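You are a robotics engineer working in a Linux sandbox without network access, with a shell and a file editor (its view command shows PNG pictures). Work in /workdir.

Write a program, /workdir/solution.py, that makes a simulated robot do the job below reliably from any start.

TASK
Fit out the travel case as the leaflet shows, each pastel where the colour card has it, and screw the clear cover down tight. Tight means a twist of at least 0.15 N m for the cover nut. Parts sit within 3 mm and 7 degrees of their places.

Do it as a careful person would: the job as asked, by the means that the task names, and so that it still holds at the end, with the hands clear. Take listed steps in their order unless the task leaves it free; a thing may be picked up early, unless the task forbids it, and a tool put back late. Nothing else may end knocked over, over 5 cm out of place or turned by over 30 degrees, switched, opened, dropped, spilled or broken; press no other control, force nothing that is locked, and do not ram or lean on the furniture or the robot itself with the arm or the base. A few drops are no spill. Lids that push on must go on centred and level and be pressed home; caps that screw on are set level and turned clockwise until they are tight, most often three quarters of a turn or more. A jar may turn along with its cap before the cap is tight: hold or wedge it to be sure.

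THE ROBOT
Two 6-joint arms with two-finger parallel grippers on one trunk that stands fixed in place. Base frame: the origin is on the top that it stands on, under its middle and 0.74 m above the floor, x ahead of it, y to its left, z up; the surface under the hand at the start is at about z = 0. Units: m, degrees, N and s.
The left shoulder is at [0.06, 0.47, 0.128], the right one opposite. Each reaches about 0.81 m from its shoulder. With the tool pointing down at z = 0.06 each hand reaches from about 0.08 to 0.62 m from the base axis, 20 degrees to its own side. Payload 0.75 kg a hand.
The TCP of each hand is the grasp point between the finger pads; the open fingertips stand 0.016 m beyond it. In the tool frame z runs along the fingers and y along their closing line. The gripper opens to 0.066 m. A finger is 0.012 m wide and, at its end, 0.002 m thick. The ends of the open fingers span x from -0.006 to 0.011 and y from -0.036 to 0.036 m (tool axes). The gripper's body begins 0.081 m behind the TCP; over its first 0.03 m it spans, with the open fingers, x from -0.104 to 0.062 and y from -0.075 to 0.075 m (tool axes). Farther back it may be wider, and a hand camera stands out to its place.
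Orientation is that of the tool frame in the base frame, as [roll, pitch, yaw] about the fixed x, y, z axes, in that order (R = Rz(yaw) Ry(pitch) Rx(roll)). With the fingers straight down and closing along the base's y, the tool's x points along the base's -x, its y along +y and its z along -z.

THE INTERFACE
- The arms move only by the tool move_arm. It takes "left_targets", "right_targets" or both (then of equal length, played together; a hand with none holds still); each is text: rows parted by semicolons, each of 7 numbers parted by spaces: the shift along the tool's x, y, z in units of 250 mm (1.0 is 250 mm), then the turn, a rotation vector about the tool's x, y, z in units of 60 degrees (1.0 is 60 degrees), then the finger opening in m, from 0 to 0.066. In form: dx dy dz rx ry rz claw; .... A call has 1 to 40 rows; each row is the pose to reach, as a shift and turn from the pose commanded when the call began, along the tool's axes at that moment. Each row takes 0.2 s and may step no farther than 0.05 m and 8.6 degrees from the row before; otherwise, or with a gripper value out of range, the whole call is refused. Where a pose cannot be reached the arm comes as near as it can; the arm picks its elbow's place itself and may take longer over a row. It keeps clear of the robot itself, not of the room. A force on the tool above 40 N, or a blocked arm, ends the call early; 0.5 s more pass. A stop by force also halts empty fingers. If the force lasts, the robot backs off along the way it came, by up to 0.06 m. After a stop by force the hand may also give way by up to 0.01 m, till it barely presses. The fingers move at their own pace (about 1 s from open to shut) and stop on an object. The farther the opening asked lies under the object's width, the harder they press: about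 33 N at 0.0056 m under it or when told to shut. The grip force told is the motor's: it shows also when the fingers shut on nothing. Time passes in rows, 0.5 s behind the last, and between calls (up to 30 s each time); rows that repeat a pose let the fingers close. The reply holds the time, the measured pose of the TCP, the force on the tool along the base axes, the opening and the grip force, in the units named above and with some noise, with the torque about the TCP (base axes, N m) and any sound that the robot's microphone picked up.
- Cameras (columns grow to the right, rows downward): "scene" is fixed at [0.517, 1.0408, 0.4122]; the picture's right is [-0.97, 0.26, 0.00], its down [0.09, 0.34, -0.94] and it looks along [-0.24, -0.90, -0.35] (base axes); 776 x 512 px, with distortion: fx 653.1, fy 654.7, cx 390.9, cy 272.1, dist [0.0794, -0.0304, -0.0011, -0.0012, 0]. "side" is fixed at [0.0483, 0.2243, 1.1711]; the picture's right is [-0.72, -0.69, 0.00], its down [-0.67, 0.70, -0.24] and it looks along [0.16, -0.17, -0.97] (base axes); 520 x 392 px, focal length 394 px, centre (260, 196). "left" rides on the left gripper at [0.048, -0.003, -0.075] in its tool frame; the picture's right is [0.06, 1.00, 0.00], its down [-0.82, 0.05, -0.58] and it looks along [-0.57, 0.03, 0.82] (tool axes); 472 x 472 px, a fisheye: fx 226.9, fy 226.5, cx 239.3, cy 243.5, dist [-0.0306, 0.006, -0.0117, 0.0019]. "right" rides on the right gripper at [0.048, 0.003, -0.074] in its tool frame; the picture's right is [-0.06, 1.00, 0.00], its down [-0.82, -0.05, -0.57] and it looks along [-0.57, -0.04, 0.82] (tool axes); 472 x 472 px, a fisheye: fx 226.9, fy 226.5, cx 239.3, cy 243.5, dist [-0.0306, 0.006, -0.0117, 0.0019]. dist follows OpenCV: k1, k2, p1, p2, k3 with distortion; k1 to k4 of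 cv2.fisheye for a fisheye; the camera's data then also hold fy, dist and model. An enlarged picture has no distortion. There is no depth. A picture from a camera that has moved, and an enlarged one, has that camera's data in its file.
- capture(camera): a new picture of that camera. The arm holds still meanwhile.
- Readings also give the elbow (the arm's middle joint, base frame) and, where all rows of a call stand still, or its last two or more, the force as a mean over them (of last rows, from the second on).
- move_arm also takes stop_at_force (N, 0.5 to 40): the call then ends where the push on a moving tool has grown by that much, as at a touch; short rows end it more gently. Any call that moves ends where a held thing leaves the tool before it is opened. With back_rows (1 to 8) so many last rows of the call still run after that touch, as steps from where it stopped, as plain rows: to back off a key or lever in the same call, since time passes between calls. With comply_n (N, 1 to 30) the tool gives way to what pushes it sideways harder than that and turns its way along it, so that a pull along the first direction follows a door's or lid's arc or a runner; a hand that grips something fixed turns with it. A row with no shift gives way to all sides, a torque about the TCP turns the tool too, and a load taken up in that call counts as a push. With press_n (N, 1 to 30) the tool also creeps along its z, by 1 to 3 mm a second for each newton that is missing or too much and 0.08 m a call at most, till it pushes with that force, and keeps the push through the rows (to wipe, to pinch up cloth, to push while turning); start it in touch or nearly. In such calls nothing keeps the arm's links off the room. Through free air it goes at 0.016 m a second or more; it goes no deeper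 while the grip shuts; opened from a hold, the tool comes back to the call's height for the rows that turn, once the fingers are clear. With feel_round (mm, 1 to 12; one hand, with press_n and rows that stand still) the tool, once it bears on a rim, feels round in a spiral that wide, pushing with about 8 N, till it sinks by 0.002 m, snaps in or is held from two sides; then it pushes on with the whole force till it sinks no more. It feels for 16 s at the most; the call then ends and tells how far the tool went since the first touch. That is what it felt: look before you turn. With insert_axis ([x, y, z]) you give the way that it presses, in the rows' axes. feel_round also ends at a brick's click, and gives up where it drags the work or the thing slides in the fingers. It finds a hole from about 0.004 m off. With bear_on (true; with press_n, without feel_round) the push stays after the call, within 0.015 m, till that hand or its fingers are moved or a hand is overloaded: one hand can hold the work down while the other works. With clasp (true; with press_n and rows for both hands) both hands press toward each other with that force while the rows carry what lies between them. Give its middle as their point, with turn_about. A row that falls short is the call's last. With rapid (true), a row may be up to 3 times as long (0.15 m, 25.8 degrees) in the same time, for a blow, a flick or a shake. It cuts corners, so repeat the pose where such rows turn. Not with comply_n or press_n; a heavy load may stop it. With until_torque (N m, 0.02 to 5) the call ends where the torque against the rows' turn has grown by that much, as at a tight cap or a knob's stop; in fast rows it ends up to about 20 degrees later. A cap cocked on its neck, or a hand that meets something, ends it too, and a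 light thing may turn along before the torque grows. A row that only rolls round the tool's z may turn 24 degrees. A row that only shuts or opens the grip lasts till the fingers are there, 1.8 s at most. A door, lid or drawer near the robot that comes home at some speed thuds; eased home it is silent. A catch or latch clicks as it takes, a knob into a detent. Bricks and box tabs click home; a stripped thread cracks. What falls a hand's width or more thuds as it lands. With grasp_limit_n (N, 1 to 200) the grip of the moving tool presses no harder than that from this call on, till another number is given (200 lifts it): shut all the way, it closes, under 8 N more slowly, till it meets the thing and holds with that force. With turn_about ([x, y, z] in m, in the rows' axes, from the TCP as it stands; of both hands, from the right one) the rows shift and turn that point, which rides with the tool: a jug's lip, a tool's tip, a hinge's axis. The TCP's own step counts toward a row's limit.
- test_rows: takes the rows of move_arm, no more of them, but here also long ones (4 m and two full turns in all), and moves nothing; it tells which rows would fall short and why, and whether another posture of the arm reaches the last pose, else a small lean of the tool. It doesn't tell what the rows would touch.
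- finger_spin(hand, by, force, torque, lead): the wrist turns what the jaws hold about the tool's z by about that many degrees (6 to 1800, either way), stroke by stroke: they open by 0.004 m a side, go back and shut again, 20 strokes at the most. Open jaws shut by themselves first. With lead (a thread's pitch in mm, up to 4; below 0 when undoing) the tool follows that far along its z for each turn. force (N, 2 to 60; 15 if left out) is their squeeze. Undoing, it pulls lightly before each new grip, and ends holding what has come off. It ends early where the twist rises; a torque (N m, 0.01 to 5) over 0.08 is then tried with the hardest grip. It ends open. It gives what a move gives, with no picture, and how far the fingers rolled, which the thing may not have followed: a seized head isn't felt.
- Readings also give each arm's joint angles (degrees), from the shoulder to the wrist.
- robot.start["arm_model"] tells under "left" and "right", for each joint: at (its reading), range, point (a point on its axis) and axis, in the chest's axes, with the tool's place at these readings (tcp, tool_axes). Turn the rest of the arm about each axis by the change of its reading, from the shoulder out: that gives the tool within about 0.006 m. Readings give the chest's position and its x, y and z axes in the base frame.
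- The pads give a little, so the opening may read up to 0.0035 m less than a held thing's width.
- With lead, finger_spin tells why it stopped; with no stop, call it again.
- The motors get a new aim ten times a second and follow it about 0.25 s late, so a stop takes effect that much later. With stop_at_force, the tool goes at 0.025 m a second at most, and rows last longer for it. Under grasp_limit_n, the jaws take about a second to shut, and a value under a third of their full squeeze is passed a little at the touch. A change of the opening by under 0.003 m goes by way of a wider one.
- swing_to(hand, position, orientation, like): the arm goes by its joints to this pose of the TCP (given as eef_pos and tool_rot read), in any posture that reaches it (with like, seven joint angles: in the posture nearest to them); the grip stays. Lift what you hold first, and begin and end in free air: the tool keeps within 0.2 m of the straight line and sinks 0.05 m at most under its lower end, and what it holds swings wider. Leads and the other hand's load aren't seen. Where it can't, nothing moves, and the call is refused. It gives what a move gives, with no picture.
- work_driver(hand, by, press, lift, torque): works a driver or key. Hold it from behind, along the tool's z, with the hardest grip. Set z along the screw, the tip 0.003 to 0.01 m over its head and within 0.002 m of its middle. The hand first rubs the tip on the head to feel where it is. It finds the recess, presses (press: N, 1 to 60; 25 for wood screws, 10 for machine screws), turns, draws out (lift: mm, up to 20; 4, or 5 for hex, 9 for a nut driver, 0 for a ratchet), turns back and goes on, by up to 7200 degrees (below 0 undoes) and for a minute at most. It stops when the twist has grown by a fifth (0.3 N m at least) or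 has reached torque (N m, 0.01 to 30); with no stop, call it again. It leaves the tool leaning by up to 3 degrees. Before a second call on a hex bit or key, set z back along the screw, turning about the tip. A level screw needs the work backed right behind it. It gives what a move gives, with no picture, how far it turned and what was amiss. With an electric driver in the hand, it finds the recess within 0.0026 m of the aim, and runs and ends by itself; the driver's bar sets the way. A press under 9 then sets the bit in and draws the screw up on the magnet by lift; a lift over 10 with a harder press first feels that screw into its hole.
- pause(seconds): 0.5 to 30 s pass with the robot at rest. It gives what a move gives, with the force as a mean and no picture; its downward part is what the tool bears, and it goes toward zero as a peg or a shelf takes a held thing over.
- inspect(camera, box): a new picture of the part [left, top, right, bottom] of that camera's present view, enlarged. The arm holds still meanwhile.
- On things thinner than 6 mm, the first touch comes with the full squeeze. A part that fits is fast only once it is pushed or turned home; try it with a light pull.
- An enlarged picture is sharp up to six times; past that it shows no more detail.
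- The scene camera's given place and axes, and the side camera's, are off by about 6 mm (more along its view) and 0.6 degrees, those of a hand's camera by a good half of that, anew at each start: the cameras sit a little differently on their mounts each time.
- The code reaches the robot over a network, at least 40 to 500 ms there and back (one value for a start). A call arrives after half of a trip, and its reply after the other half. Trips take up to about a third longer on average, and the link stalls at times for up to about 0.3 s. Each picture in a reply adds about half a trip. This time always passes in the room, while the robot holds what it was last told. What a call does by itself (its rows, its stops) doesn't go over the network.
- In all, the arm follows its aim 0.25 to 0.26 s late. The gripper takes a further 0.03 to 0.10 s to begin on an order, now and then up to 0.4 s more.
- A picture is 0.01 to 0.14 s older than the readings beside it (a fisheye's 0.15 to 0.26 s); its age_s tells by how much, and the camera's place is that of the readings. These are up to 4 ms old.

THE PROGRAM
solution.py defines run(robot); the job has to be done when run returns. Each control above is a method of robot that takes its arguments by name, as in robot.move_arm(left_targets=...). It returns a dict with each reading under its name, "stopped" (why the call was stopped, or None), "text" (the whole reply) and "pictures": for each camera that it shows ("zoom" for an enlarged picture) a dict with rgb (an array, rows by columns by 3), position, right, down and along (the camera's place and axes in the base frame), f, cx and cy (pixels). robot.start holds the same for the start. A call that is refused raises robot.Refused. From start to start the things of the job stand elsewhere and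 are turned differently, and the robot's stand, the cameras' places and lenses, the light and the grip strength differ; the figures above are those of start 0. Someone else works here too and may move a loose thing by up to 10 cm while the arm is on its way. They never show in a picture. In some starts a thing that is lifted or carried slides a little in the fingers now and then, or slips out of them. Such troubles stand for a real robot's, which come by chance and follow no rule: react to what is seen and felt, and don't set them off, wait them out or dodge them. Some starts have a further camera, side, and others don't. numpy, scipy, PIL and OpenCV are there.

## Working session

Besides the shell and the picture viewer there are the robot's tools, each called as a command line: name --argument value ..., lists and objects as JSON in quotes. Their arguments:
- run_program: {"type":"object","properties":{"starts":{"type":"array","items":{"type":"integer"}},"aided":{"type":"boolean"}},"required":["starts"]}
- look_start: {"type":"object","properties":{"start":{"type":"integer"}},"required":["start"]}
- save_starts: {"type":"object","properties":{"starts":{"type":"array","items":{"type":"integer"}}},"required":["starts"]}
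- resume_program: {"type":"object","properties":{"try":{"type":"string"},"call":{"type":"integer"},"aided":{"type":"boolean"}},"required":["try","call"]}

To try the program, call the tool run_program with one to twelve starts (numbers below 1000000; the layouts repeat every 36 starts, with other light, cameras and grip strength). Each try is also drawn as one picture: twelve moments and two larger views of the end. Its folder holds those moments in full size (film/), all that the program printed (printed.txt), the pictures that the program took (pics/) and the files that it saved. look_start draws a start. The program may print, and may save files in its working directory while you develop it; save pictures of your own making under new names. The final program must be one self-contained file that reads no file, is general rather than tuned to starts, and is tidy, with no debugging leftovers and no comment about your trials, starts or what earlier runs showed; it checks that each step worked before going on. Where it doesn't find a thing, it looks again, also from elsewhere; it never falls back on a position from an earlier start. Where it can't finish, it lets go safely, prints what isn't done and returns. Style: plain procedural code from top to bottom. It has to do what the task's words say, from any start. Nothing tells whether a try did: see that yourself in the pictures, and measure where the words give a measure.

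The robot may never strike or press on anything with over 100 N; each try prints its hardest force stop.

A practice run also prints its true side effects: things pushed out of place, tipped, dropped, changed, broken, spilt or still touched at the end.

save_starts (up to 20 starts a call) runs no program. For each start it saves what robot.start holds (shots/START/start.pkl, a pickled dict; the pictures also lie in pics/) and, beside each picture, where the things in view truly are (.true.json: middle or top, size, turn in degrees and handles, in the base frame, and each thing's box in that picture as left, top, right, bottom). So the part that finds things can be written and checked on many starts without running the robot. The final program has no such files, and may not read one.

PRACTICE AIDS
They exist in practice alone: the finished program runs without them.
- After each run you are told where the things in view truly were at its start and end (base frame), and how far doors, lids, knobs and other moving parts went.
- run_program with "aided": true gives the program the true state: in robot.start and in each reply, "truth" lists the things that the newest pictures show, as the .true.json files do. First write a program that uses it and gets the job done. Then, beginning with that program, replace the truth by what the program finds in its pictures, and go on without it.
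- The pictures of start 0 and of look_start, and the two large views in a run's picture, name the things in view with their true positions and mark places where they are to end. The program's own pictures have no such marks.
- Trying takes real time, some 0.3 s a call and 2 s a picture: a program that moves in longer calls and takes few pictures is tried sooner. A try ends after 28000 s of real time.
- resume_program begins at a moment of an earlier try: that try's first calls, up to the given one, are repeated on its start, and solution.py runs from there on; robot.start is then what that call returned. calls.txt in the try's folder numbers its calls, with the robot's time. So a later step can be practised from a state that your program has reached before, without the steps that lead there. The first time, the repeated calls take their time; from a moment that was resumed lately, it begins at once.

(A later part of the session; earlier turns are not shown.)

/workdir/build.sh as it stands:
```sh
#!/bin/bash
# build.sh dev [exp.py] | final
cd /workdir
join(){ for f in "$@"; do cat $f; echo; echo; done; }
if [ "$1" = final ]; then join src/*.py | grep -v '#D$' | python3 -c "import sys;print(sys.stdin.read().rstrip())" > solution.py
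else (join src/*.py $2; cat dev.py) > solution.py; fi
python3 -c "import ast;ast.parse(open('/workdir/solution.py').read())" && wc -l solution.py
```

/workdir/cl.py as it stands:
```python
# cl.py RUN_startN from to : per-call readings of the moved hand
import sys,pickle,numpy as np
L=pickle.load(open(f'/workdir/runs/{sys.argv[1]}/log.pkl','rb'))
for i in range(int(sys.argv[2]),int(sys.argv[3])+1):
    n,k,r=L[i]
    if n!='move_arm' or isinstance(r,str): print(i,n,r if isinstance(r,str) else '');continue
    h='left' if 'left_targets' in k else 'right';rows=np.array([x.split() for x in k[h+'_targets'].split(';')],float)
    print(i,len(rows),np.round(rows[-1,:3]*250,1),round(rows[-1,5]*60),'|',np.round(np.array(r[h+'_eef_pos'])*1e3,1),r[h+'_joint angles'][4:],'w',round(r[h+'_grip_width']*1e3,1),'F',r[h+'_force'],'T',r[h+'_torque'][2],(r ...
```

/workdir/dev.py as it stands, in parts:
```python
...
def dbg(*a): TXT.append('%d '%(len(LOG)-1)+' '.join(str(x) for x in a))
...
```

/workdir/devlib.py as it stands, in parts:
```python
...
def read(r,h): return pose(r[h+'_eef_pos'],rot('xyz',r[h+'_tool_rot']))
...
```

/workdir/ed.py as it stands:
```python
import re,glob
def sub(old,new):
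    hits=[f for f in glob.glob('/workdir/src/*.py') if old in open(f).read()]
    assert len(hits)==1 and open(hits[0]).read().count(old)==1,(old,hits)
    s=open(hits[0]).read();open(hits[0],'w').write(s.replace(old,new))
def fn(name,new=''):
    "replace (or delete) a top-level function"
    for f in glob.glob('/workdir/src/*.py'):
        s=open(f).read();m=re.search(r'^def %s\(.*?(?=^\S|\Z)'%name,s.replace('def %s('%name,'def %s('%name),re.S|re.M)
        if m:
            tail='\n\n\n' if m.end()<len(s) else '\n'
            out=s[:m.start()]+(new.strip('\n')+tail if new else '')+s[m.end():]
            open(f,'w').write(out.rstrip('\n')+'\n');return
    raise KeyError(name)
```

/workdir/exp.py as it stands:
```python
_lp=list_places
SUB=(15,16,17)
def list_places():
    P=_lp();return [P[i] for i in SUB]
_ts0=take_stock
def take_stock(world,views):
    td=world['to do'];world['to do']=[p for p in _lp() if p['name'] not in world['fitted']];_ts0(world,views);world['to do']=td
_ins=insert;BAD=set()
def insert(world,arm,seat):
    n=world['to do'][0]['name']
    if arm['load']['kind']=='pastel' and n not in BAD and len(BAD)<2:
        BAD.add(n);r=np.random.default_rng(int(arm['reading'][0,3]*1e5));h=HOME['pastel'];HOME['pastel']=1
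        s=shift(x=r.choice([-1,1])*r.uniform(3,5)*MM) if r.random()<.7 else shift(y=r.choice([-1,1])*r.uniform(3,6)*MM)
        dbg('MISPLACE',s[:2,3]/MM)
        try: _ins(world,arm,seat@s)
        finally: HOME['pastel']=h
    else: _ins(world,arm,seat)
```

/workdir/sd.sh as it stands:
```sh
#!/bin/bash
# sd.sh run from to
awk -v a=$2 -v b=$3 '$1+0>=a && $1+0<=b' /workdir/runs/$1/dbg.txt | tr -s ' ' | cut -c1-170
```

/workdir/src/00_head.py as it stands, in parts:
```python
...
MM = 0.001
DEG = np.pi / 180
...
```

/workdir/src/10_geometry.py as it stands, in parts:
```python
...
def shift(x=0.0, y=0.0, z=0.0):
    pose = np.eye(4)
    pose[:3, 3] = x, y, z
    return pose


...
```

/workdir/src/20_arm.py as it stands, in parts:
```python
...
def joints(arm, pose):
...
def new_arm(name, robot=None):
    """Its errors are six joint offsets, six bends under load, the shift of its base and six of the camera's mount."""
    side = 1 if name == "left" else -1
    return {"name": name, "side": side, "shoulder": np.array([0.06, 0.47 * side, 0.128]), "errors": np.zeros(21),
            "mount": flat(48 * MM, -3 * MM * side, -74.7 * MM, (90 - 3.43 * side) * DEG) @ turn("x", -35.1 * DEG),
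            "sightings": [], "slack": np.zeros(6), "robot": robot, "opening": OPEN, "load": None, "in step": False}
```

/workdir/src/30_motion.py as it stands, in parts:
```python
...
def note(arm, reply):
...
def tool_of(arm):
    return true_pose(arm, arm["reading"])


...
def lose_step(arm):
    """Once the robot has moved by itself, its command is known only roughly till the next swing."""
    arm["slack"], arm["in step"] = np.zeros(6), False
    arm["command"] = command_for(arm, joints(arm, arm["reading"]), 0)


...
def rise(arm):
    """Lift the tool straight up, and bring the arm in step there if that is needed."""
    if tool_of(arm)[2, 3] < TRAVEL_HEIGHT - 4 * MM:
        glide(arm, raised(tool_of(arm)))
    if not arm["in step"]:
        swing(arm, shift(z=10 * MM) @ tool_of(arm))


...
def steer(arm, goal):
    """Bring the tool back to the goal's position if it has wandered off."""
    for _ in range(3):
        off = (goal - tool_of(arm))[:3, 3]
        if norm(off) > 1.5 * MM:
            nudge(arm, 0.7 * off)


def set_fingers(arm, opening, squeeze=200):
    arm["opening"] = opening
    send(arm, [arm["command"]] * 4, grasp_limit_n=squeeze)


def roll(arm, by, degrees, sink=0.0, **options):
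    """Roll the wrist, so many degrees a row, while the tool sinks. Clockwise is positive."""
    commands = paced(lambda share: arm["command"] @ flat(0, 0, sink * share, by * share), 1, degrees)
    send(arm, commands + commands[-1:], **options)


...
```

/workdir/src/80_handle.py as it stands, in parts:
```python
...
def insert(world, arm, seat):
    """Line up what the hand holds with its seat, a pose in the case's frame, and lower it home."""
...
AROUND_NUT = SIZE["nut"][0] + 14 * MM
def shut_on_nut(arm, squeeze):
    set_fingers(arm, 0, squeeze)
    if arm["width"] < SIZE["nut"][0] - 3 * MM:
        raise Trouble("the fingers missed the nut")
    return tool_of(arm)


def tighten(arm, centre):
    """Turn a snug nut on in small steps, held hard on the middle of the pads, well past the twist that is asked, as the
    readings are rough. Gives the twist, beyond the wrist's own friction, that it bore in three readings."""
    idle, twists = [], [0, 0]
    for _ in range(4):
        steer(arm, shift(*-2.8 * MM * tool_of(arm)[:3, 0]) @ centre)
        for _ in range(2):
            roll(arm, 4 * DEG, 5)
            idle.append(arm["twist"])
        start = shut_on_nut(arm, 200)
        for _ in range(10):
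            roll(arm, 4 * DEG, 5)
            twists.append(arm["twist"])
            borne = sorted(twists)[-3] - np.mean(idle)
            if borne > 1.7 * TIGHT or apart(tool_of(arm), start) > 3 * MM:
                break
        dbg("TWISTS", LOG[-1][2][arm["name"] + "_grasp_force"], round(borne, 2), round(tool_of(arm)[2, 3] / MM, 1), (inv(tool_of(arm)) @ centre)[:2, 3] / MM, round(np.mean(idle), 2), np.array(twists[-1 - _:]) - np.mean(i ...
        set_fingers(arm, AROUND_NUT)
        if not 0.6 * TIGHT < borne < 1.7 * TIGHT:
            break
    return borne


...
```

View /workdir/runs/029_start40/film.png

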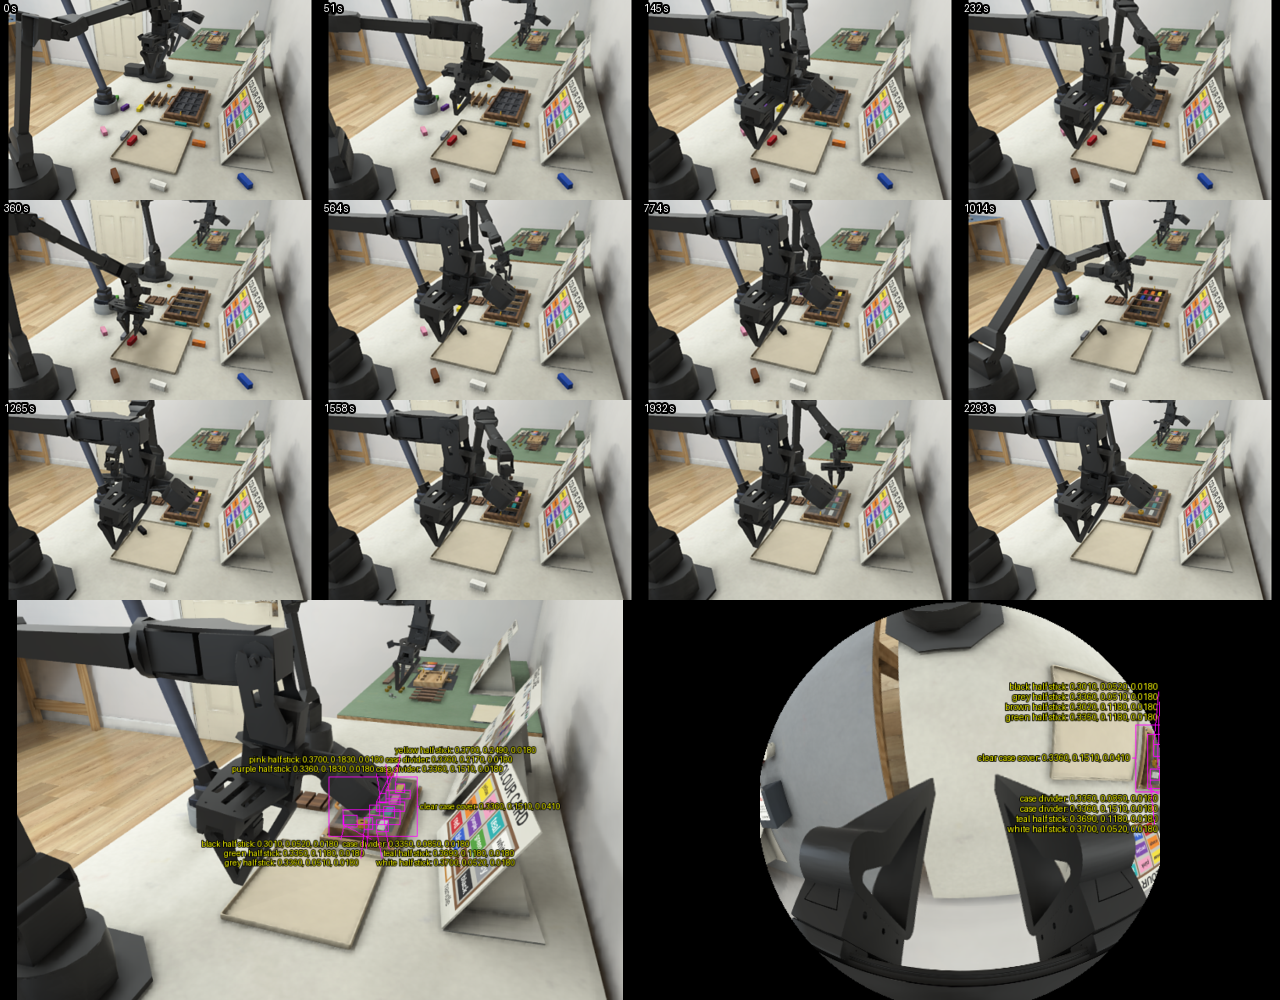

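```bash
cd /workdir && ./sd.sh 029_start37 254 400 | grep -v "follow\|lower" | cut -c1-150; echo; ./sd.sh 029_start40 478 600 | grep -v "follow\|lower\|fit#" | cut -c1-150; echo; grep TWISTS runs/029_start38/dbg.txt runs/029_start37/dbg.txt -h | tr -s ' '
```

```text
255 fit#56 case 679 0.79 [ 0.59 0.14 0.03 -0. -0.11 -0.2 ]
255 fit#57 case 660 0.8 [ 0.67 0.03 -0.26 0.15 0.25 0.08]
255 fit#58 seated pastel[0.97, 0.63] 124 0.97 [-0.76 0.29 0.43 0.1 0.1 0.46]
255 fit#59 seated pastel[0.97, 0.63] 124 0.97 [-0.76 0.29 0.43 0.1 0.1 0.46]
255 SEAT pastel 0.97 [-0.76 0.29 0.43 0.1 0.1 0.46]
255 PLAN pastel 2 of bay 1 inf 0.6
256 travel right gap 67 0 9
258 fit#60 pastel 71 0.52 [-1.34 0.01 -0.23 0.01 0.03 -1.21]
258 evidence 0.55 [1. 0.77 0.56]
258 TROUBLE the pastel is not where it was
292 fit#61 pastel 96 0.46 [ 7.52 0.35 0.13 -0. 0. 0.69]
292 evidence -1.66 [1.88 1.93 1.94]
292 cover score 188 55
292 STOCK missing [] [('pastel', 1.2), ('pastel', 0.85), ('pastel', 0.72)] 18
292 PLAN pastel 2 of bay 1 inf 0.6
292 travel right gap 67 0 9
294 fit#62 pastel 71 0.56 [ 0.16 -0.6 -0.54 -0. 0.04 0.95]
294 evidence 0.65 [1.03 0.76 0.54]
294 TROUBLE the pastel is not where it was
328 fit#63 pastel 96 0.4 [ 7.6 0.19 0.03 -0. 0. 0.93]
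328 evidence -1.24 [1.75 1.8 1.79]
328 fit#64 pastel 96 0.43 [ 0.44 -1.78 0.68 0. 0. 1.13]
328 evidence -0.9 [1.66 1.71 1.69]
328 cover score 161 66
328 STOCK missing [] [('pastel', 1.24), ('pastel', 0.94), ('pastel', 0.52)] 18
328 PLAN pastel 2 of bay 1 inf 0.6
328 travel right gap 66 0 9
330 fit#65 pastel 71 0.53 [-0.1 -0.69 -0.51 0.01 -0.04 1.6 ]
330 evidence 0.62 [1.03 0.76 0.54]
330 TROUBLE the pastel is not where it was
364 fit#66 pastel 96 0.57 [ 0.79 -0.86 0.37 0. 0. -0.94]
364 evidence -2.18 [2.06 2.1 2.14]
364 fit#67 pastel 96 0.43 [ 0.24 1.63 0.54 -0. 0. -1.83]
364 evidence 0.1 [1.38 1.4 1.42]
364 cover score 136 44
364 STOCK missing [] [('pastel', 1.19), ('pastel', 0.75), ('pastel', 0.53)] 17
364 TROUBLE it is nowhere in sight
396 fit#68 pastel 96 0.38 [16.08 -0.08 0.22 -0. 0. 0.65]
396 evidence -2.19 [2.03 2.05 2.05]
396 fit#69 pastel 96 0.54 [ 0.28 -2.48 0.73 0. -0. 3.03]
396 evidence -0.72 [1.69 1.66 1.66]
396 cover score 173 51
396 STOCK missing [] [('pastel', 1.19), ('pastel', 0.69), ('pastel', 0.2)] 18
396 PLAN pastel 2 of bay 1 inf 0.6
396 travel right gap 67 0 9
398 fit#70 pastel 71 0.65 [-0.71 -0.7 -0.18 0. 0.02 -0.45]
398 evidence 0.71 [1. 0.76 0.55]

483 LEFT pastel 0.3
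487 travel right gap 37 0 15
489 SEAT pastel 0.91 [ 1.06 -0.36 0.18 0.14 0.25 0.55]
489 PLAN pastel 2 of bay 3 0.9 inf
490 travel left gap 1 2 37
493 evidence 1.24 [0.35 0.67 0.29]
501 width 0.016
502 travel left gap -3 2 89
502 TROUBLE there is no clear way
502 travel left gap 1000 0 1
545 cover score 341 61
545 STOCK missing [] [('pastel', 1.47), ('pastel', 1.28), ('pastel', 1.02)] 17
545 PLAN pastel 2 of bay 3 0.9 inf
545 travel left gap 1 2 37
548 evidence 1.24 [0.35 0.66 0.29]
556 width 0.016
557 travel left gap -3 2 88
557 TROUBLE there is no clear way
557 travel left gap 1000 0 1
600 evidence -0.58 [1.64 1.62 1.57]
600 cover score 345 53
600 STOCK missing [] [('pastel', 1.43), ('pastel', 1.28), ('pastel', 1.08)] 18
600 PLAN pastel 2 of bay 3 0.9 inf
600 travel left gap 1 2 37

709 TWISTS 19.7 0.13 59.0 [ 1.71 -0.4 ] 0.09 [0.04 0.03 0.04 0.1 0.12 0.16 0.14 0.13 0.11 0.05]
721 TWISTS 20.5 0.14 56.3 [ 6.19 -1.03] 0.09 [0.11 0.08 0.15 0.09 0.12]
738 TWISTS 19.5 0.19 55.9 [ 1.72 -0.36] 0.06 [0.09 0.16 0.25 0.25 0.13 0.15 0.14 0.13 0.16 0.17]
753 TWISTS 20.0 0.25 57.3 [6.83 0.71] 0.05 [0.16 0.13 0.06 0.03 0.15 0.21 0.25 0.21]
847 TWISTS 19.8 0.12 58.0 [ 0.9 -1.61] 0.08 [0.07 0.17 0.11 0.12 0.11 0.08 0.03 0.03 0.1 0.15]
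857 TWISTS 20.2 0.17 55.9 [ 4.21 -2.64] 0.06 [0.12 0.14 0.06 0.07 0.17]
870 TWISTS 19.7 0.16 57.8 [ 5.26 -0.21] 0.07 [ 0.08 0.1 0.1 -0.01 0.08 0.18 0.14]
885 TWISTS 20.0 0.18 57.4 [3.38 0.45] 0.06 [0.07 0.1 0.07 0.12 0.17 0.18 0.17 0.12 0.05 0.07]
908 TWISTS 19.7 0.15 57.6 [ 2.18 -1.7 ] 0.08 [0.01 0.14 0.18 0.15 0.16 0.14 0.1 0.04 0.01 0.09]
922 TWISTS 19.7 0.17 58.7 [ 2.48 -2.16] 0.08 [ 0.12 0.04 0.02 -0.05 0.03 0.14 0.17 0.19 0.13 0.08]
938 TWISTS 19.8 0.19 56.6 [ 4.46 -0.75] 0.08 [ 0.11 0.16 0.2 0.11 0.13 0.09 0.04 -0.01 0.08 0.21]
953 TWISTS 20.0 0.2 56.5 [2.47 1.16] 0.08 [0.12 0.07 0.04 0.07 0.15 0.23 0.15 0.17 0.08 0.05]
938 TWISTS 22.1 0.21 56.5 [6.63 0.31] 0.03 [0.04 0.14 0.26 0.21 0.21 0.15 0.13]
955 TWISTS 21.7 0.18 57.8 [4.11 0.16] 0.06 [0.09 0.17 0.18 0.12 0.14 0.12 0.09 0.03 0.15 0.2 ]
969 TWISTS 21.9 0.22 57.8 [2.93 0.19] 0.05 [0.09 0.12 0.01 0.02 0.13 0.27 0.22 0.15 0.14 0.1 ]
983 TWISTS 22.4 0.24 57.6 [-0.41 -1.03] 0.05 [0.17 0.2 0.18 0.15 0.1 0.09 0.06 0.04 0.2 0.24]
1092 TWISTS 22.0 0.14 57.1 [-2.34 -1.59] 0.08 [0.08 0.12 0.14 0.16 0.13 0.17 0.07 0.05 0.07]
1107 TWISTS 21.9 0.18 56.6 [ 4.74 -1. ] 0.07 [0.19 0.11 0.1 0.08 0.06 0.04 0.13 0.2 0.18 0.13]
1123 TWISTS 21.7 0.19 56.0 [ 1.37 -2.42] 0.07 [0.05 0.01 0.16 0.21 0.13 0.11 0.1 0.09 0.04 0.07]
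1139 TWISTS 22.0 0.2 57.2 [ 2.93 -1.17] 0.06 [ 0.14 0.1 0.11 -0.01 0.01 0.11 0.24 0.14 0.14 0.11]
```

```bash
cd /workdir && ./sd.sh 029_start41 60 130 | grep -v "follow\|lower\|travel" | cut -c1-130; echo;  ./sd.sh 029_start41 660 730 | grep -v "follow\|lower\|travel" | cut -c1-130; echo; ./sd.sh 029_start42 646 700 | grep -v "follow\|lower" | cut -c1-130; python3 cl.py 029_start42 648 655 | tr -s ' '
```

```text
62 fit#15 case 700 0.88 [ 0.1 0.22 0.37 -0.04 -0.15 0.1 ]
65 fit#16 sidecase 721 0.85 [ 0.56 -0.37 0.42 0.03 -0.02 -0.18]
66 fit#17 held divider 278 0.73 [ 0.49 -0.15 -0.65 0. 0.19 0.06]
66 fit#18 held divider 278 0.73 [ 0.49 -0.15 -0.65 0. 0.19 0.06]
66 line up [-0.77 1.64 37.23 0.09 0.08 -0.01]
80 LEFT divider 7.6
86 fit#19 case 795 0.82 [ 0.49 -0.25 0.29 -0.04 -0.16 0.08]
86 fit#20 case 1216 0.78 [ 0. 0.01 0.63 -0.06 -0.08 -0.07]
86 fit#21 seated divider[0.51, 0.91] 265 0.91 [ 0.87 0.28 9.1 -0.1 -5.73 -0.02]
86 fit#22 seated divider[0.51, 0.91] 265 0.91 [ 0.87 0.28 9.1 -0.1 -5.73 -0.02]
86 SEAT divider 0.91 [ 0.87 0.28 9.1 -0.1 -5.73 -0.02]
86 TROUBLE not seated
86 PLAN divider 1 0.6 inf
95 width 0.0038
107 fit#23 case 712 0.85 [-0.85 0.63 0.3 0. -0.32 0.04]
110 fit#24 sidecase 740 0.81 [ 0.27 -0.18 0.57 -0.04 0.14 -0.16]
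111 fit#25 held divider 279 0.73 [ 0.61 -0.14 -1.16 0. 1.06 0.1 ]
111 fit#26 held divider 279 0.73 [ 0.61 -0.14 -1.16 0. 1.06 0.1 ]
111 line up [ 0.23 1.45 38.97 0.43 0.98 -0.12]
128 LEFT divider -0.9

662 fit#129 case 270 0.82 [ 0.86 2.07 0.01 0.14 -0.55 0.05]
662 fit#130 held pastel 50 0.82 [-0.57 -0.04 -1.48 -0.01 1.04 -0.04]
662 line up [-1.01 0.83 26.49 0.4 1.26 -0.29]
677 LEFT pastel 2.0
683 fit#131 case 310 0.85 [ 0.91 -0.21 0.31 -0.04 -0.33 -0.03]
683 fit#132 case 597 0.78 [ 1.12 -0.31 -0.16 0.18 -0.32 0.09]
683 fit#133 seated pastel[0.51, 0.58] 133 0.58 [ 4.08 0.82 3.71 -0.42 -8.2 0.07]
683 fit#134 seated pastel[0.51, 0.58] 133 0.58 [ 4.08 0.82 3.71 -0.42 -8.2 0.07]
683 SEAT pastel 0.58 [ 4.08 0.82 3.71 -0.42 -8.2 0.07]
683 TROUBLE not seated
683 PLAN pastel 1 of bay 4 0.9 inf
692 width 0.016
696 fit#135 case 277 0.78 [ 0.47 2.36 -0.03 0.05 -0.55 -0.01]
696 fit#136 held pastel 48 0.45 [ 0.49 0.42 2.44 -0.17 0.08 0.13]
696 line up [-2.62 -0.65 31.91 -0.08 0.41 0.11]
711 LEFT pastel 3.9
717 fit#137 case 285 0.81 [ 0.46 0.12 0.16 0.05 -0.54 -0.18]
717 fit#138 case 598 0.79 [ 1.23 0.32 -0.31 0.33 -0.48 0.02]
717 fit#139 seated pastel[0.77, 0.55] 124 0.77 [ 0.59 -0.84 0.54 -0.29 0.23 -0.45]
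717 fit#140 seated pastel[0.77, 0.55] 124 0.77 [ 0.59 -0.84 0.54 -0.29 0.23 -0.45]
717 SEAT pastel 0.77 [ 0.59 -0.84 0.54 -0.29 0.23 -0.45]
717 PLAN pastel 2 of bay 4 0.8 inf
720 fit#141 pastel 71 0.8 [ 0.16 -0.5 0.16 -0.04 -0.02 -1.01]
720 evidence 1.03 [0.71 0.72 0.78]
729 width 0.016

649 width 0.0221
649 draw clear [ 40. -25.] 0 30
651 TROUBLE the cover slipped out of the fingers
651 DROPPED [301.32 277.09 66.2 ] [302.79 275.25 0.41] 0.0062
653 STOPPED stopped in row 1 (left hand): the held thing left the tool; the commanded pose is now the measured one
653 TROUBLE stopped in row 1 (left hand): the held thing left the tool; the commanded pose is now the measured one
687 cover score 491 99
687 STOCK missing [] [('nut', 1.67), ('nut', 1.58), ('cover', 1.55)] 6
687 PLAN the cover 0.5 inf
687 travel left gap 74 0 18
689 fit#136 cover 114 0.76 [-0.61 -0.09 -0.98 0.01 0.01 -0.99]
689 evidence 1.06 [0.59 0.49 0.45]
697 width 0.0221
697 draw clear [0. 0.] 0 35
699 travel left gap 11 0 16
648 3 [0.8 0.2 1. ] 0 | [267.1 289.6 26.9] [18.4, 44.9, -95.0] w 34.0 F [0.7, -1.5, 2.3] T -0.02 
649 4 [ 0. -0. 0.] 0 | [267.5 289.7 26.8] [18.8, 44.7, -95.7] w 22.1 F [0.7, -2.1, 5.6] T -0.01 
650 10 [-13.3 50.9 -21. ] 0 | [305. 265.3 46.3] [16.4, 50.5, -91.5] w 22.1 F [-4.4, 3.2, -1.3] T -0.03 
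651 7 [-13.1 0.3 -50.4] 1 | [303.7 265.1 93.4] [15.1, 59.3, -89.4] w 6.2 F [-0.2, 0.1, -3.0] T -0.02 
652 capture 
653 26 [ 136.1 -40.3 -177.1] -115 | [305.8 264.1 95.5] [15.0, 59.3, -88.9] w 0.0 F [2.5, -1.9, 1.6] T 0.02 : the held thing left the tool; 
654 swing_to 
655 26 [ 139.3 -39.4 -168.7] -116 | [334.6 439. 230.7] [4.6, 96.8, 4.8] w 0.0 F [0.0, -0.7, -3.0] T 0.04 
```

```bash
cd /workdir
./sd.sh 028_start20 135 152 | cut -c1-120; python3 cl.py 028_start20 141 150 | tr -s ' ' | cut -c1-130
cat > exp2.py <<'EOF'
def run(robot):
    arms=[new_arm(n,robot) for n in('left','right')]
    for a in arms: note(a,robot.start)
    arm=min(arms,key=lambda a:a['reading'][2,3]);lose_step(arm);h=arm['name']
    q6=lambda:joints(arm,arm['reading'])[5]/DEG
    centre=tool_of(arm);set_fingers(arm,AROUND_NUT)
    for speed,T in [(4,.15),(4,.2),(4,.2),(4,.25),(4,.25),(8.4,.25),(8.4,.3),(4,.3),(8.4,.3),(20,.3),(20,.35),(8.4,.35),(4,.35),(20,.4),(20,.5),(-4,.1),(-4,.15),(-4,.2),(-4,.25)]:
        goal=-150 if speed>0 else 0
        roll(arm,(goal+np.random.uniform(0,30)-q6())*DEG,22)
        steer(arm,shift(*-2.8*MM*tool_of(arm)[:3,0])@centre)
        roll(arm,np.sign(speed)*4*DEG,5);idle=arm['twist']
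        s=shut_on_nut(arm,200);a=q6();t0=arm['twist']
        try: roll(arm,np.sign(speed)*40*DEG,abs(speed),until_torque=T);why='-'
        except Trouble as e: why=str(e)[:55]
        dbg('TRY',speed,T,why,'| turned',round(q6()-a,1),'idle',idle,'shut',t0,'after',arm['twist'],'w',arm['width'],'nut',(inv(s)@centre)[:2,3]/MM,(inv(tool_of(arm))@centre)[:2,3]/MM)
        set_fingers(arm,AROUND_NUT)
    rise(arm)
EOF
./build.sh dev exp2.py
```

```text
135 stroke [389.27 184.59 57.09] [ 0.23 1.3 -0.69] 0.0226 0.11 0.3
139 stroke [388.96 184.83 56.65] [ 0.54 1.37 -0.55] 0.0223 0.08 -0.2
143 STOPPED stopped in row 22 (left hand): the torque grew by the amount asked; the commanded pose is now the measured o
143 stroke [389.35 184.7 56.27] [-1.12 2.06 -0.83] 0.0223 -0.24 0.4
141 16 [ 0. 0. -0.] 50 | [388.1 192.5 57.4] [3.1, 66.9, 154.4] w 36.5 F [-0.9, 0.7, -0.2] T -0.03 
142 4 [0. 0. 0.] 0 | [387.6 191.7 57.5] [3.2, 66.8, 154.5] w 22.6 F [0.8, -0.7, -0.3] T -0.1 
143 38 [0. 0. 0.9] -50 | [386.4 193.7 56.7] [3.1, 67.3, -20.7] w 22.3 F [1.5, -1.5, 0.4] T -0.24 ): the torque grew by the amount
144 4 [ 0. -0. 0.] 0 | [385.5 194.5 57. ] [3.1, 67.7, -20.4] w 37.4 F [-2.4, 2.6, -0.8] T -0.02 
145 4 [-4.3 -1.4 1.5] 0 | [387.9 192.2 56.8] [3.1, 67.8, -20.1] w 37.4 F [-3.8, 4.4, 0.1] T -0.04 
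146 9 [ 0. 0. -0.2] -175 | [388.2 190.8 56.7] [3.2, 67.4, 154.5] w 37.4 F [-0.6, 0.4, 1.1] T -0.05 
147 4 [-2.1 -3.7 -3.7] 0 | [387.5 192.1 56.8] [3.2, 67.9, 154.7] w 37.4 F [-0.7, 0.1, -0.4] T 0.04 
148 2 [-0. 0. 0.] 4 | [388.3 191.9 56.9] [3.2, 67.6, 151.1] w 37.4 F [2.1, -1.5, -0.2] T 0.07 
149 2 [0. 0. 0.] 4 | [387.9 192.3 56.9] [3.2, 67.7, 147.0] w 37.4 F [0.8, -2.9, -1.3] T 0.07 
150 4 [ 0. -0. 0.] 0 | [387. 191.9 56.7] [3.4, 67.9, 147.0] w 22.9 F [0.6, -0.6, 0.2] T 0.07 
1574 solution.py
```

resume_program --try "028_start20" --call 147 --aided true

```text
start 20: the program ran to its end; ended at 574 s after 119 calls; force stops 0; side effects: none; picture: runs/030_start20/film.png
truly, at the start (base frame, m): case divider middle [0.196, 0.05, 0.015], turned 0.0 degrees; case divider middle [0.23, 0.05, 0.015], turned 0.0 degrees; case divider middle [0.264, 0.05, 0.015], turned 0.0 degrees; yellow half stick middle [0.269, -0.16, 0.012], turned 95.0 degrees; orange half stick middle [0.483, -0.272, 0.008], turned 115.0 degrees; red half stick middle [0.495, -0.344, 0.008], turned -149.0 degrees; pink half stick middle [0.496, -0.125, 0.008], turned -34.0 degrees; purple half stick middle [0.125, 0.038, 0.008], turned 85.0 degrees; blue half stick middle [0.556, -0.379, 0.008], turned -165.0 degrees; teal half stick middle [0.497, -0.184, 0.008], turned 145.0 degrees; green half stick middle [0.138, -0.247, 0.008], turned 94.0 degrees; brown half stick middle [0.22, -0.05, 0.008], turned -136.0 degrees; white half stick middle [0.506, -0.061, 0.008], turned -169.0 degrees; grey half stick middle [0.298, -0.466, 0.008], turned 16.0 degrees; black half stick middle [0.402, -0.267, 0.012], turned -135.0 degrees; clear case cover middle [0.363,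 0.428, 0.011], turned -118.0 degrees
truly, at the end (base frame, m): case divider middle [0.196, 0.05, 0.015], turned 0.0 degrees; case divider middle [0.23, 0.05, 0.015], turned 0.0 degrees; case divider middle [0.264, 0.05, 0.015], turned 0.0 degrees; yellow half stick middle [0.269, -0.16, 0.012], turned 95.0 degrees; orange half stick middle [0.483, -0.272, 0.008], turned 115.0 degrees; red half stick middle [0.495, -0.344, 0.008], turned -149.0 degrees; pink half stick middle [0.496, -0.125, 0.008], turned -34.0 degrees; purple half stick middle [0.125, 0.038, 0.008], turned 85.0 degrees; blue half stick middle [0.556, -0.379, 0.008], turned -165.0 degrees; teal half stick middle [0.497, -0.184, 0.008], turned 145.0 degrees; green half stick middle [0.138, -0.247, 0.008], turned 94.0 degrees; brown half stick middle [0.22, -0.05, 0.008], turned -136.0 degrees; white half stick middle [0.506, -0.061, 0.008], turned -169.0 degrees; grey half stick middle [0.298, -0.466, 0.008], turned 16.0 degrees; black half stick middle [0.402, -0.267, 0.012], turned -135.0 degrees; clear case cover middle [0.384, 0.05, 0.041], turned -90.0 degrees
```

```bash
cd /workdir && grep TRY runs/030_start20/dbg.txt | tr -s ' ' | sed 's/(left hand): the torque grew by the am[a-z]*//' | cut -c1-170
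```

```text
6 TRY 4 0.15 stopped in row 7  | turned 20.5 idle 0.07 shut 0.04 after -0.21 w 0.0226 nut [ 3.69 -0.54] [ 4.52 -0.87]
12 TRY 4 0.2 - | turned 39.4 idle 0.1 shut 0.11 after 0.23 w 0.0229 nut [ 2.83 -0.71] [ 2.18 -0.89]
19 TRY 4 0.2 - | turned 39.5 idle 0.05 shut 0.08 after 0.28 w 0.0226 nut [ 2.48 -0.59] [ 3.18 -1.4 ]
24 TRY 4 0.25 - | turned 39.6 idle 0.13 shut 0.06 after 0.14 w 0.0226 nut [ 2.35 -0.69] [ 2.66 -0.76]
29 TRY 4 0.25 - | turned 39.5 idle 0.05 shut 0.05 after 0.24 w 0.0229 nut [ 2.71 -0.81] [ 2.64 -1.27]
35 TRY 8.4 0.25 - | turned 39.3 idle 0.06 shut 0.09 after 0.22 w 0.0232 nut [ 4.39 -1.34] [ 4.4 -2.79]
40 TRY 8.4 0.3 - | turned 39.2 idle 0.07 shut 0.08 after 0.23 w 0.0232 nut [ 3.16 -1.61] [ 4.42 -2.82]
46 TRY 4 0.3 - | turned 39.4 idle 0.1 shut 0.05 after 0.25 w 0.0229 nut [ 3.54 -0.17] [ 5.01 -0.54]
54 TRY 8.4 0.3 - | turned 39.7 idle 0.08 shut 0.02 after 0.12 w 0.0229 nut [ 2.52 -0.48] [ 3.36 -0.53]
60 TRY 20 0.3 - | turned 39.7 idle 0.07 shut 0.11 after 0.29 w 0.0229 nut [ 3.67 -1.23] [ 4.41 -1.64]
66 TRY 20 0.35 - | turned 39.8 idle 0.03 shut 0.05 after 0.12 w 0.0229 nut [ 1.72 -0.61] [ 2.23 -0.53]
72 TRY 8.4 0.35 - | turned 39.7 idle 0.08 shut 0.15 after 0.3 w 0.0229 nut [ 3.56 -0.95] [ 5.09 -2.61]
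78 TRY 4 0.35 - | turned 39.5 idle 0.09 shut 0.02 after 0.16 w 0.0226 nut [ 1.3 -0.68] [-3.49 -0.47]
84 TRY 20 0.4 - | turned 39.8 idle 0.1 shut 0.09 after 0.22 w 0.0223 nut [ 4.27 -1.18] [ 9.07 -2.33]
92 TRY 20 0.5 - | turned 40.1 idle 0.1 shut 0.03 after 0.23 w 0.0226 nut [ 2.45 -0.63] [ 5.81 -1.47]
98 TRY -4 0.1 stopped in row 3  | turned -2.3 idle -0.08 shut 0.0 after 0.23 w 0.0226 nut [3.1 1.38] [3.12 1.28]
104 TRY -4 0.15 stopped in row 10 (left hand): the torque grew by the a | turned -31.9 idle -0.11 shut -0.09 after 0.12 w 0.0226 nut [3.27 0.96] [ 3.05 -0.34]
111 TRY -4 0.2 stopped in row 3  | turned -7.6 idle -0.06 shut -0.02 after 0.16 w 0.0226 nut [3.02 0.83] [3.27 0.88]
116 TRY -4 0.25 - | turned -39.4 idle -0.12 shut -0.06 after -0.24 w 0.0226 nut [3.46 0.93] [ 3.82 -0.08]
```

```bash
cd /workdir && cat > t24.py <<'EOF'
import sys,pickle,glob,numpy as np
from scipy.spatial.transform import Rotation as R
np.set_printoptions(precision=3,suppress=True,linewidth=200)
D=[];B=[];I=[]
for d in sorted(sum([glob.glob(f'/workdir/runs/{r}_start*/') for r in sys.argv[1:]],[])):
    L=pickle.load(open(d+'log.pkl','rb'));T=open(d+'dbg.txt').read().split('\n')
    for t in T:
        w=t.split()
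        if len(w)<2: continue
        if w[1]=='LEFT' and w[2]=='nut': rows=[]
        if w[1] in('stroke','TWISTS'):
            i=int(w[0]);h='left' if 'left_targets' in L[i][1] else 'right'
            P=lambda j:np.array(L[j][2][h+'_eef_pos'])[:2]*1e3;A=lambda j:R.from_euler('xyz',L[j][2][h+'_tool_rot'],degrees=True).as_matrix()[:2,:2]
            if w[1]=='stroke':
                if not L[i][2]['stopped']: rows.append(P(i))
                continue
            j=i
            while 'grasp_limit_n' not in L[j][1]: j-=1
            c=np.median(rows[-4:],0);g=np.mean([L[k][2][h+'_grasp_force'] for k in range(j+1,i+1)])
            I+=[L[j-1][2][h+'_torque'][2]]
            r=[(((c-P(k))@A(k))[0],L[k][2][h+'_torque'][2]-.07,g) for k in range(j+1,i+1)];D+=r
            B.append((((c-P(j))@A(j))[0],max(x[1] for x in r),g,len(r)))
D=np.array(D);B=np.array(B);print('idle',np.mean(I),np.std(I))
W=D[D[:,2]<26];print(len(W))
for a in np.arange(-6,8,1.5):
    s=W[(W[:,0]>=a)&(W[:,0]<a+1.5)];b=B[(B[:,0]>=a)&(B[:,0]<a+1.5)&(B[:,2]<26)]
    if len(s): print(a,len(s),'scaled to 20N: p50,80,95',np.percentile(s[:,1]*20/s[:,2],[50,80,95]),'| bouts begun here',len(b),np.round(np.sort(b[:,1]*20/b[:,2]),2))
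EOF
python3 t24.py 028 029
```

```text
idle 0.06298969072164948 0.027551823651117635
451
-6.0 11 scaled to 20N: p50,80,95 [0.095 0.131 0.157] | bouts begun here 0 []
-4.5 30 scaled to 20N: p50,80,95 [0.086 0.142 0.18 ] | bouts begun here 2 [0.09 0.09]
-3.0 52 scaled to 20N: p50,80,95 [0.143 0.2   0.247] | bouts begun here 8 [0.11 0.12 0.13 0.14 0.16 0.17 0.18 0.19]
-1.5 61 scaled to 20N: p50,80,95 [0.156 0.2   0.235] | bouts begun here 11 [0.18 0.19 0.2  0.2  0.22 0.24 0.24 0.24 0.25 0.26 0.3 ]
0.0 62 scaled to 20N: p50,80,95 [0.132 0.17  0.199] | bouts begun here 12 [0.08 0.16 0.16 0.17 0.18 0.19 0.2  0.2  0.21 0.24 0.24 0.24]
1.5 103 scaled to 20N: p50,80,95 [0.12  0.165 0.234] | bouts begun here 15 [0.16 0.17 0.18 0.18 0.18 0.19 0.19 0.2  0.22 0.22 0.22 0.23 0.24 0.25 0.25]
3.0 79 scaled to 20N: p50,80,95 [0.118 0.165 0.219] | bouts begun here 13 [0.16 0.17 0.17 0.18 0.22 0.22 0.22 0.22 0.23 0.23 0.23 0.24 0.24]
4.5 41 scaled to 20N: p50,80,95 [0.122 0.184 0.226] | bouts begun here 1 [0.2]
6.0 9 scaled to 20N: p50,80,95 [0.154 0.17  0.196] | bouts begun here 0 []
7.5 1 scaled to 20N: p50,80,95 [0.081 0.081 0.081] | bouts begun here 0 []
```

```bash
cd /workdir && cat > /tmp/e.py <<'EOF'
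import sys; sys.path.insert(0,'/workdir')
from ed import *
sub('''    for _ in range(4):
        steer(arm, shift(*-2.8 * MM * tool_of(arm)[:3, 0]) @ centre)''','''    for along_pads in np.array([2.5, 0, -0.5, 1, 0, -0.5]) * MM:
        steer(arm, shift(*-along_pads * tool_of(arm)[:3, 0]) @ centre)''')
sub('''    """Turn a snug nut on in small steps, held hard on the middle of the pads, well past the twist that is asked, as the
    readings are rough. Gives the twist, beyond the wrist's own friction, that it bore in three readings."""''',
'''    """Turn a snug nut on in small steps, gripping it hard anew as the fingers slip, well past the twist that is asked,
    as the readings are rough. Gives the twist, beyond the wrist's own friction, that it bore in three readings."""''')
EOF
python3 /tmp/e.py; cat sf.py | head -30; python3 sf.py 2 450 029_37:60c,70c; grep -h "evidence" runs/029_start*/dbg.txt runs/026_start*/dbg.txt -A1 | tr -s ' ' | awk '/evidence/{e=$3;l=$0;next} /TROUBLE the/{print "REJ",l;next} /follow/{if(e<0.85)print "ok ",l}' | sort | cut -c1-70
```

```text
# show fits: sf.py cols size run:idx,idx.. run:idx..   (idx may end in c for a crop)
from lib import *
I=[];L=[];S=int(sys.argv[2])
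for a in sys.argv[3:]:
    r,ix=a.split(':');F,_=loadfits('runs/%s_start%s'%tuple(r.split('_')))
    for i in ix.split(','):
        n,v,P,T,*_=F[int(i.rstrip('c'))];z=2 if len(v['rgb'])<S or i[-1]=='c' else 1
        im=overlay(v,[],z)
        for u in (project(v,P)+.5)*z: cv2.circle(im,(int(u[0]),int(u[1])),1,(0,255,0),-1)
        if i[-1]=='c': c=(project(v,P.mean(0))+.5)*z;im=cv2.getRectSubPix(im,(S,S),(int(c[0])+.5,int(c[1])+.5))
        I.append(cv2.resize(im,(S,S),interpolation=cv2.INTER_AREA));L.append('%s %s %s %d'%(r,i,n,len(v['rgb'])))
mont(I,'v/a.png',int(sys.argv[1]),1,L)
REJ 170 evidence 0.31 [1.03 1.04 1.04]
REJ 174 evidence 0.01 [1.01 1.01 1.01]
REJ 220 evidence -0.03 [0.99 0.98 0.98]
REJ 258 evidence 0.55 [1. 0.77 0.56]
REJ 275 evidence -0.05 [1. 0.99 0.99]
REJ 294 evidence 0.65 [1.03 0.76 0.54]
REJ 330 evidence 0.62 [1.03 0.76 0.54]
REJ 424 evidence 0.01 [0.98 0.98 0.98]
REJ 438 evidence 0.12 [1.06 1.06 1.06]
REJ 496 evidence 0.19 [0.97 0.97 0.95]
ok  398 evidence 0.71 [1. 0.76 0.55]
ok  445 evidence 0.74 [1.06 0.75 0.92]
ok  571 evidence 0.81 [0.87 0.82 0.8 ]
ok  592 evidence 0.83 [1. 0.87 0.96]
ok  647 evidence 0.71 [0.97 0.96 0.97]
ok  655 evidence 0.83 [1.03 1.05 1.09]
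ok  656 evidence 0.84 [0.55 0.41 0.34]
ok  785 evidence 0.84 [0.54 0.41 0.33]
ok  86 evidence 0.78 [1.23 1.09 0.87]
```

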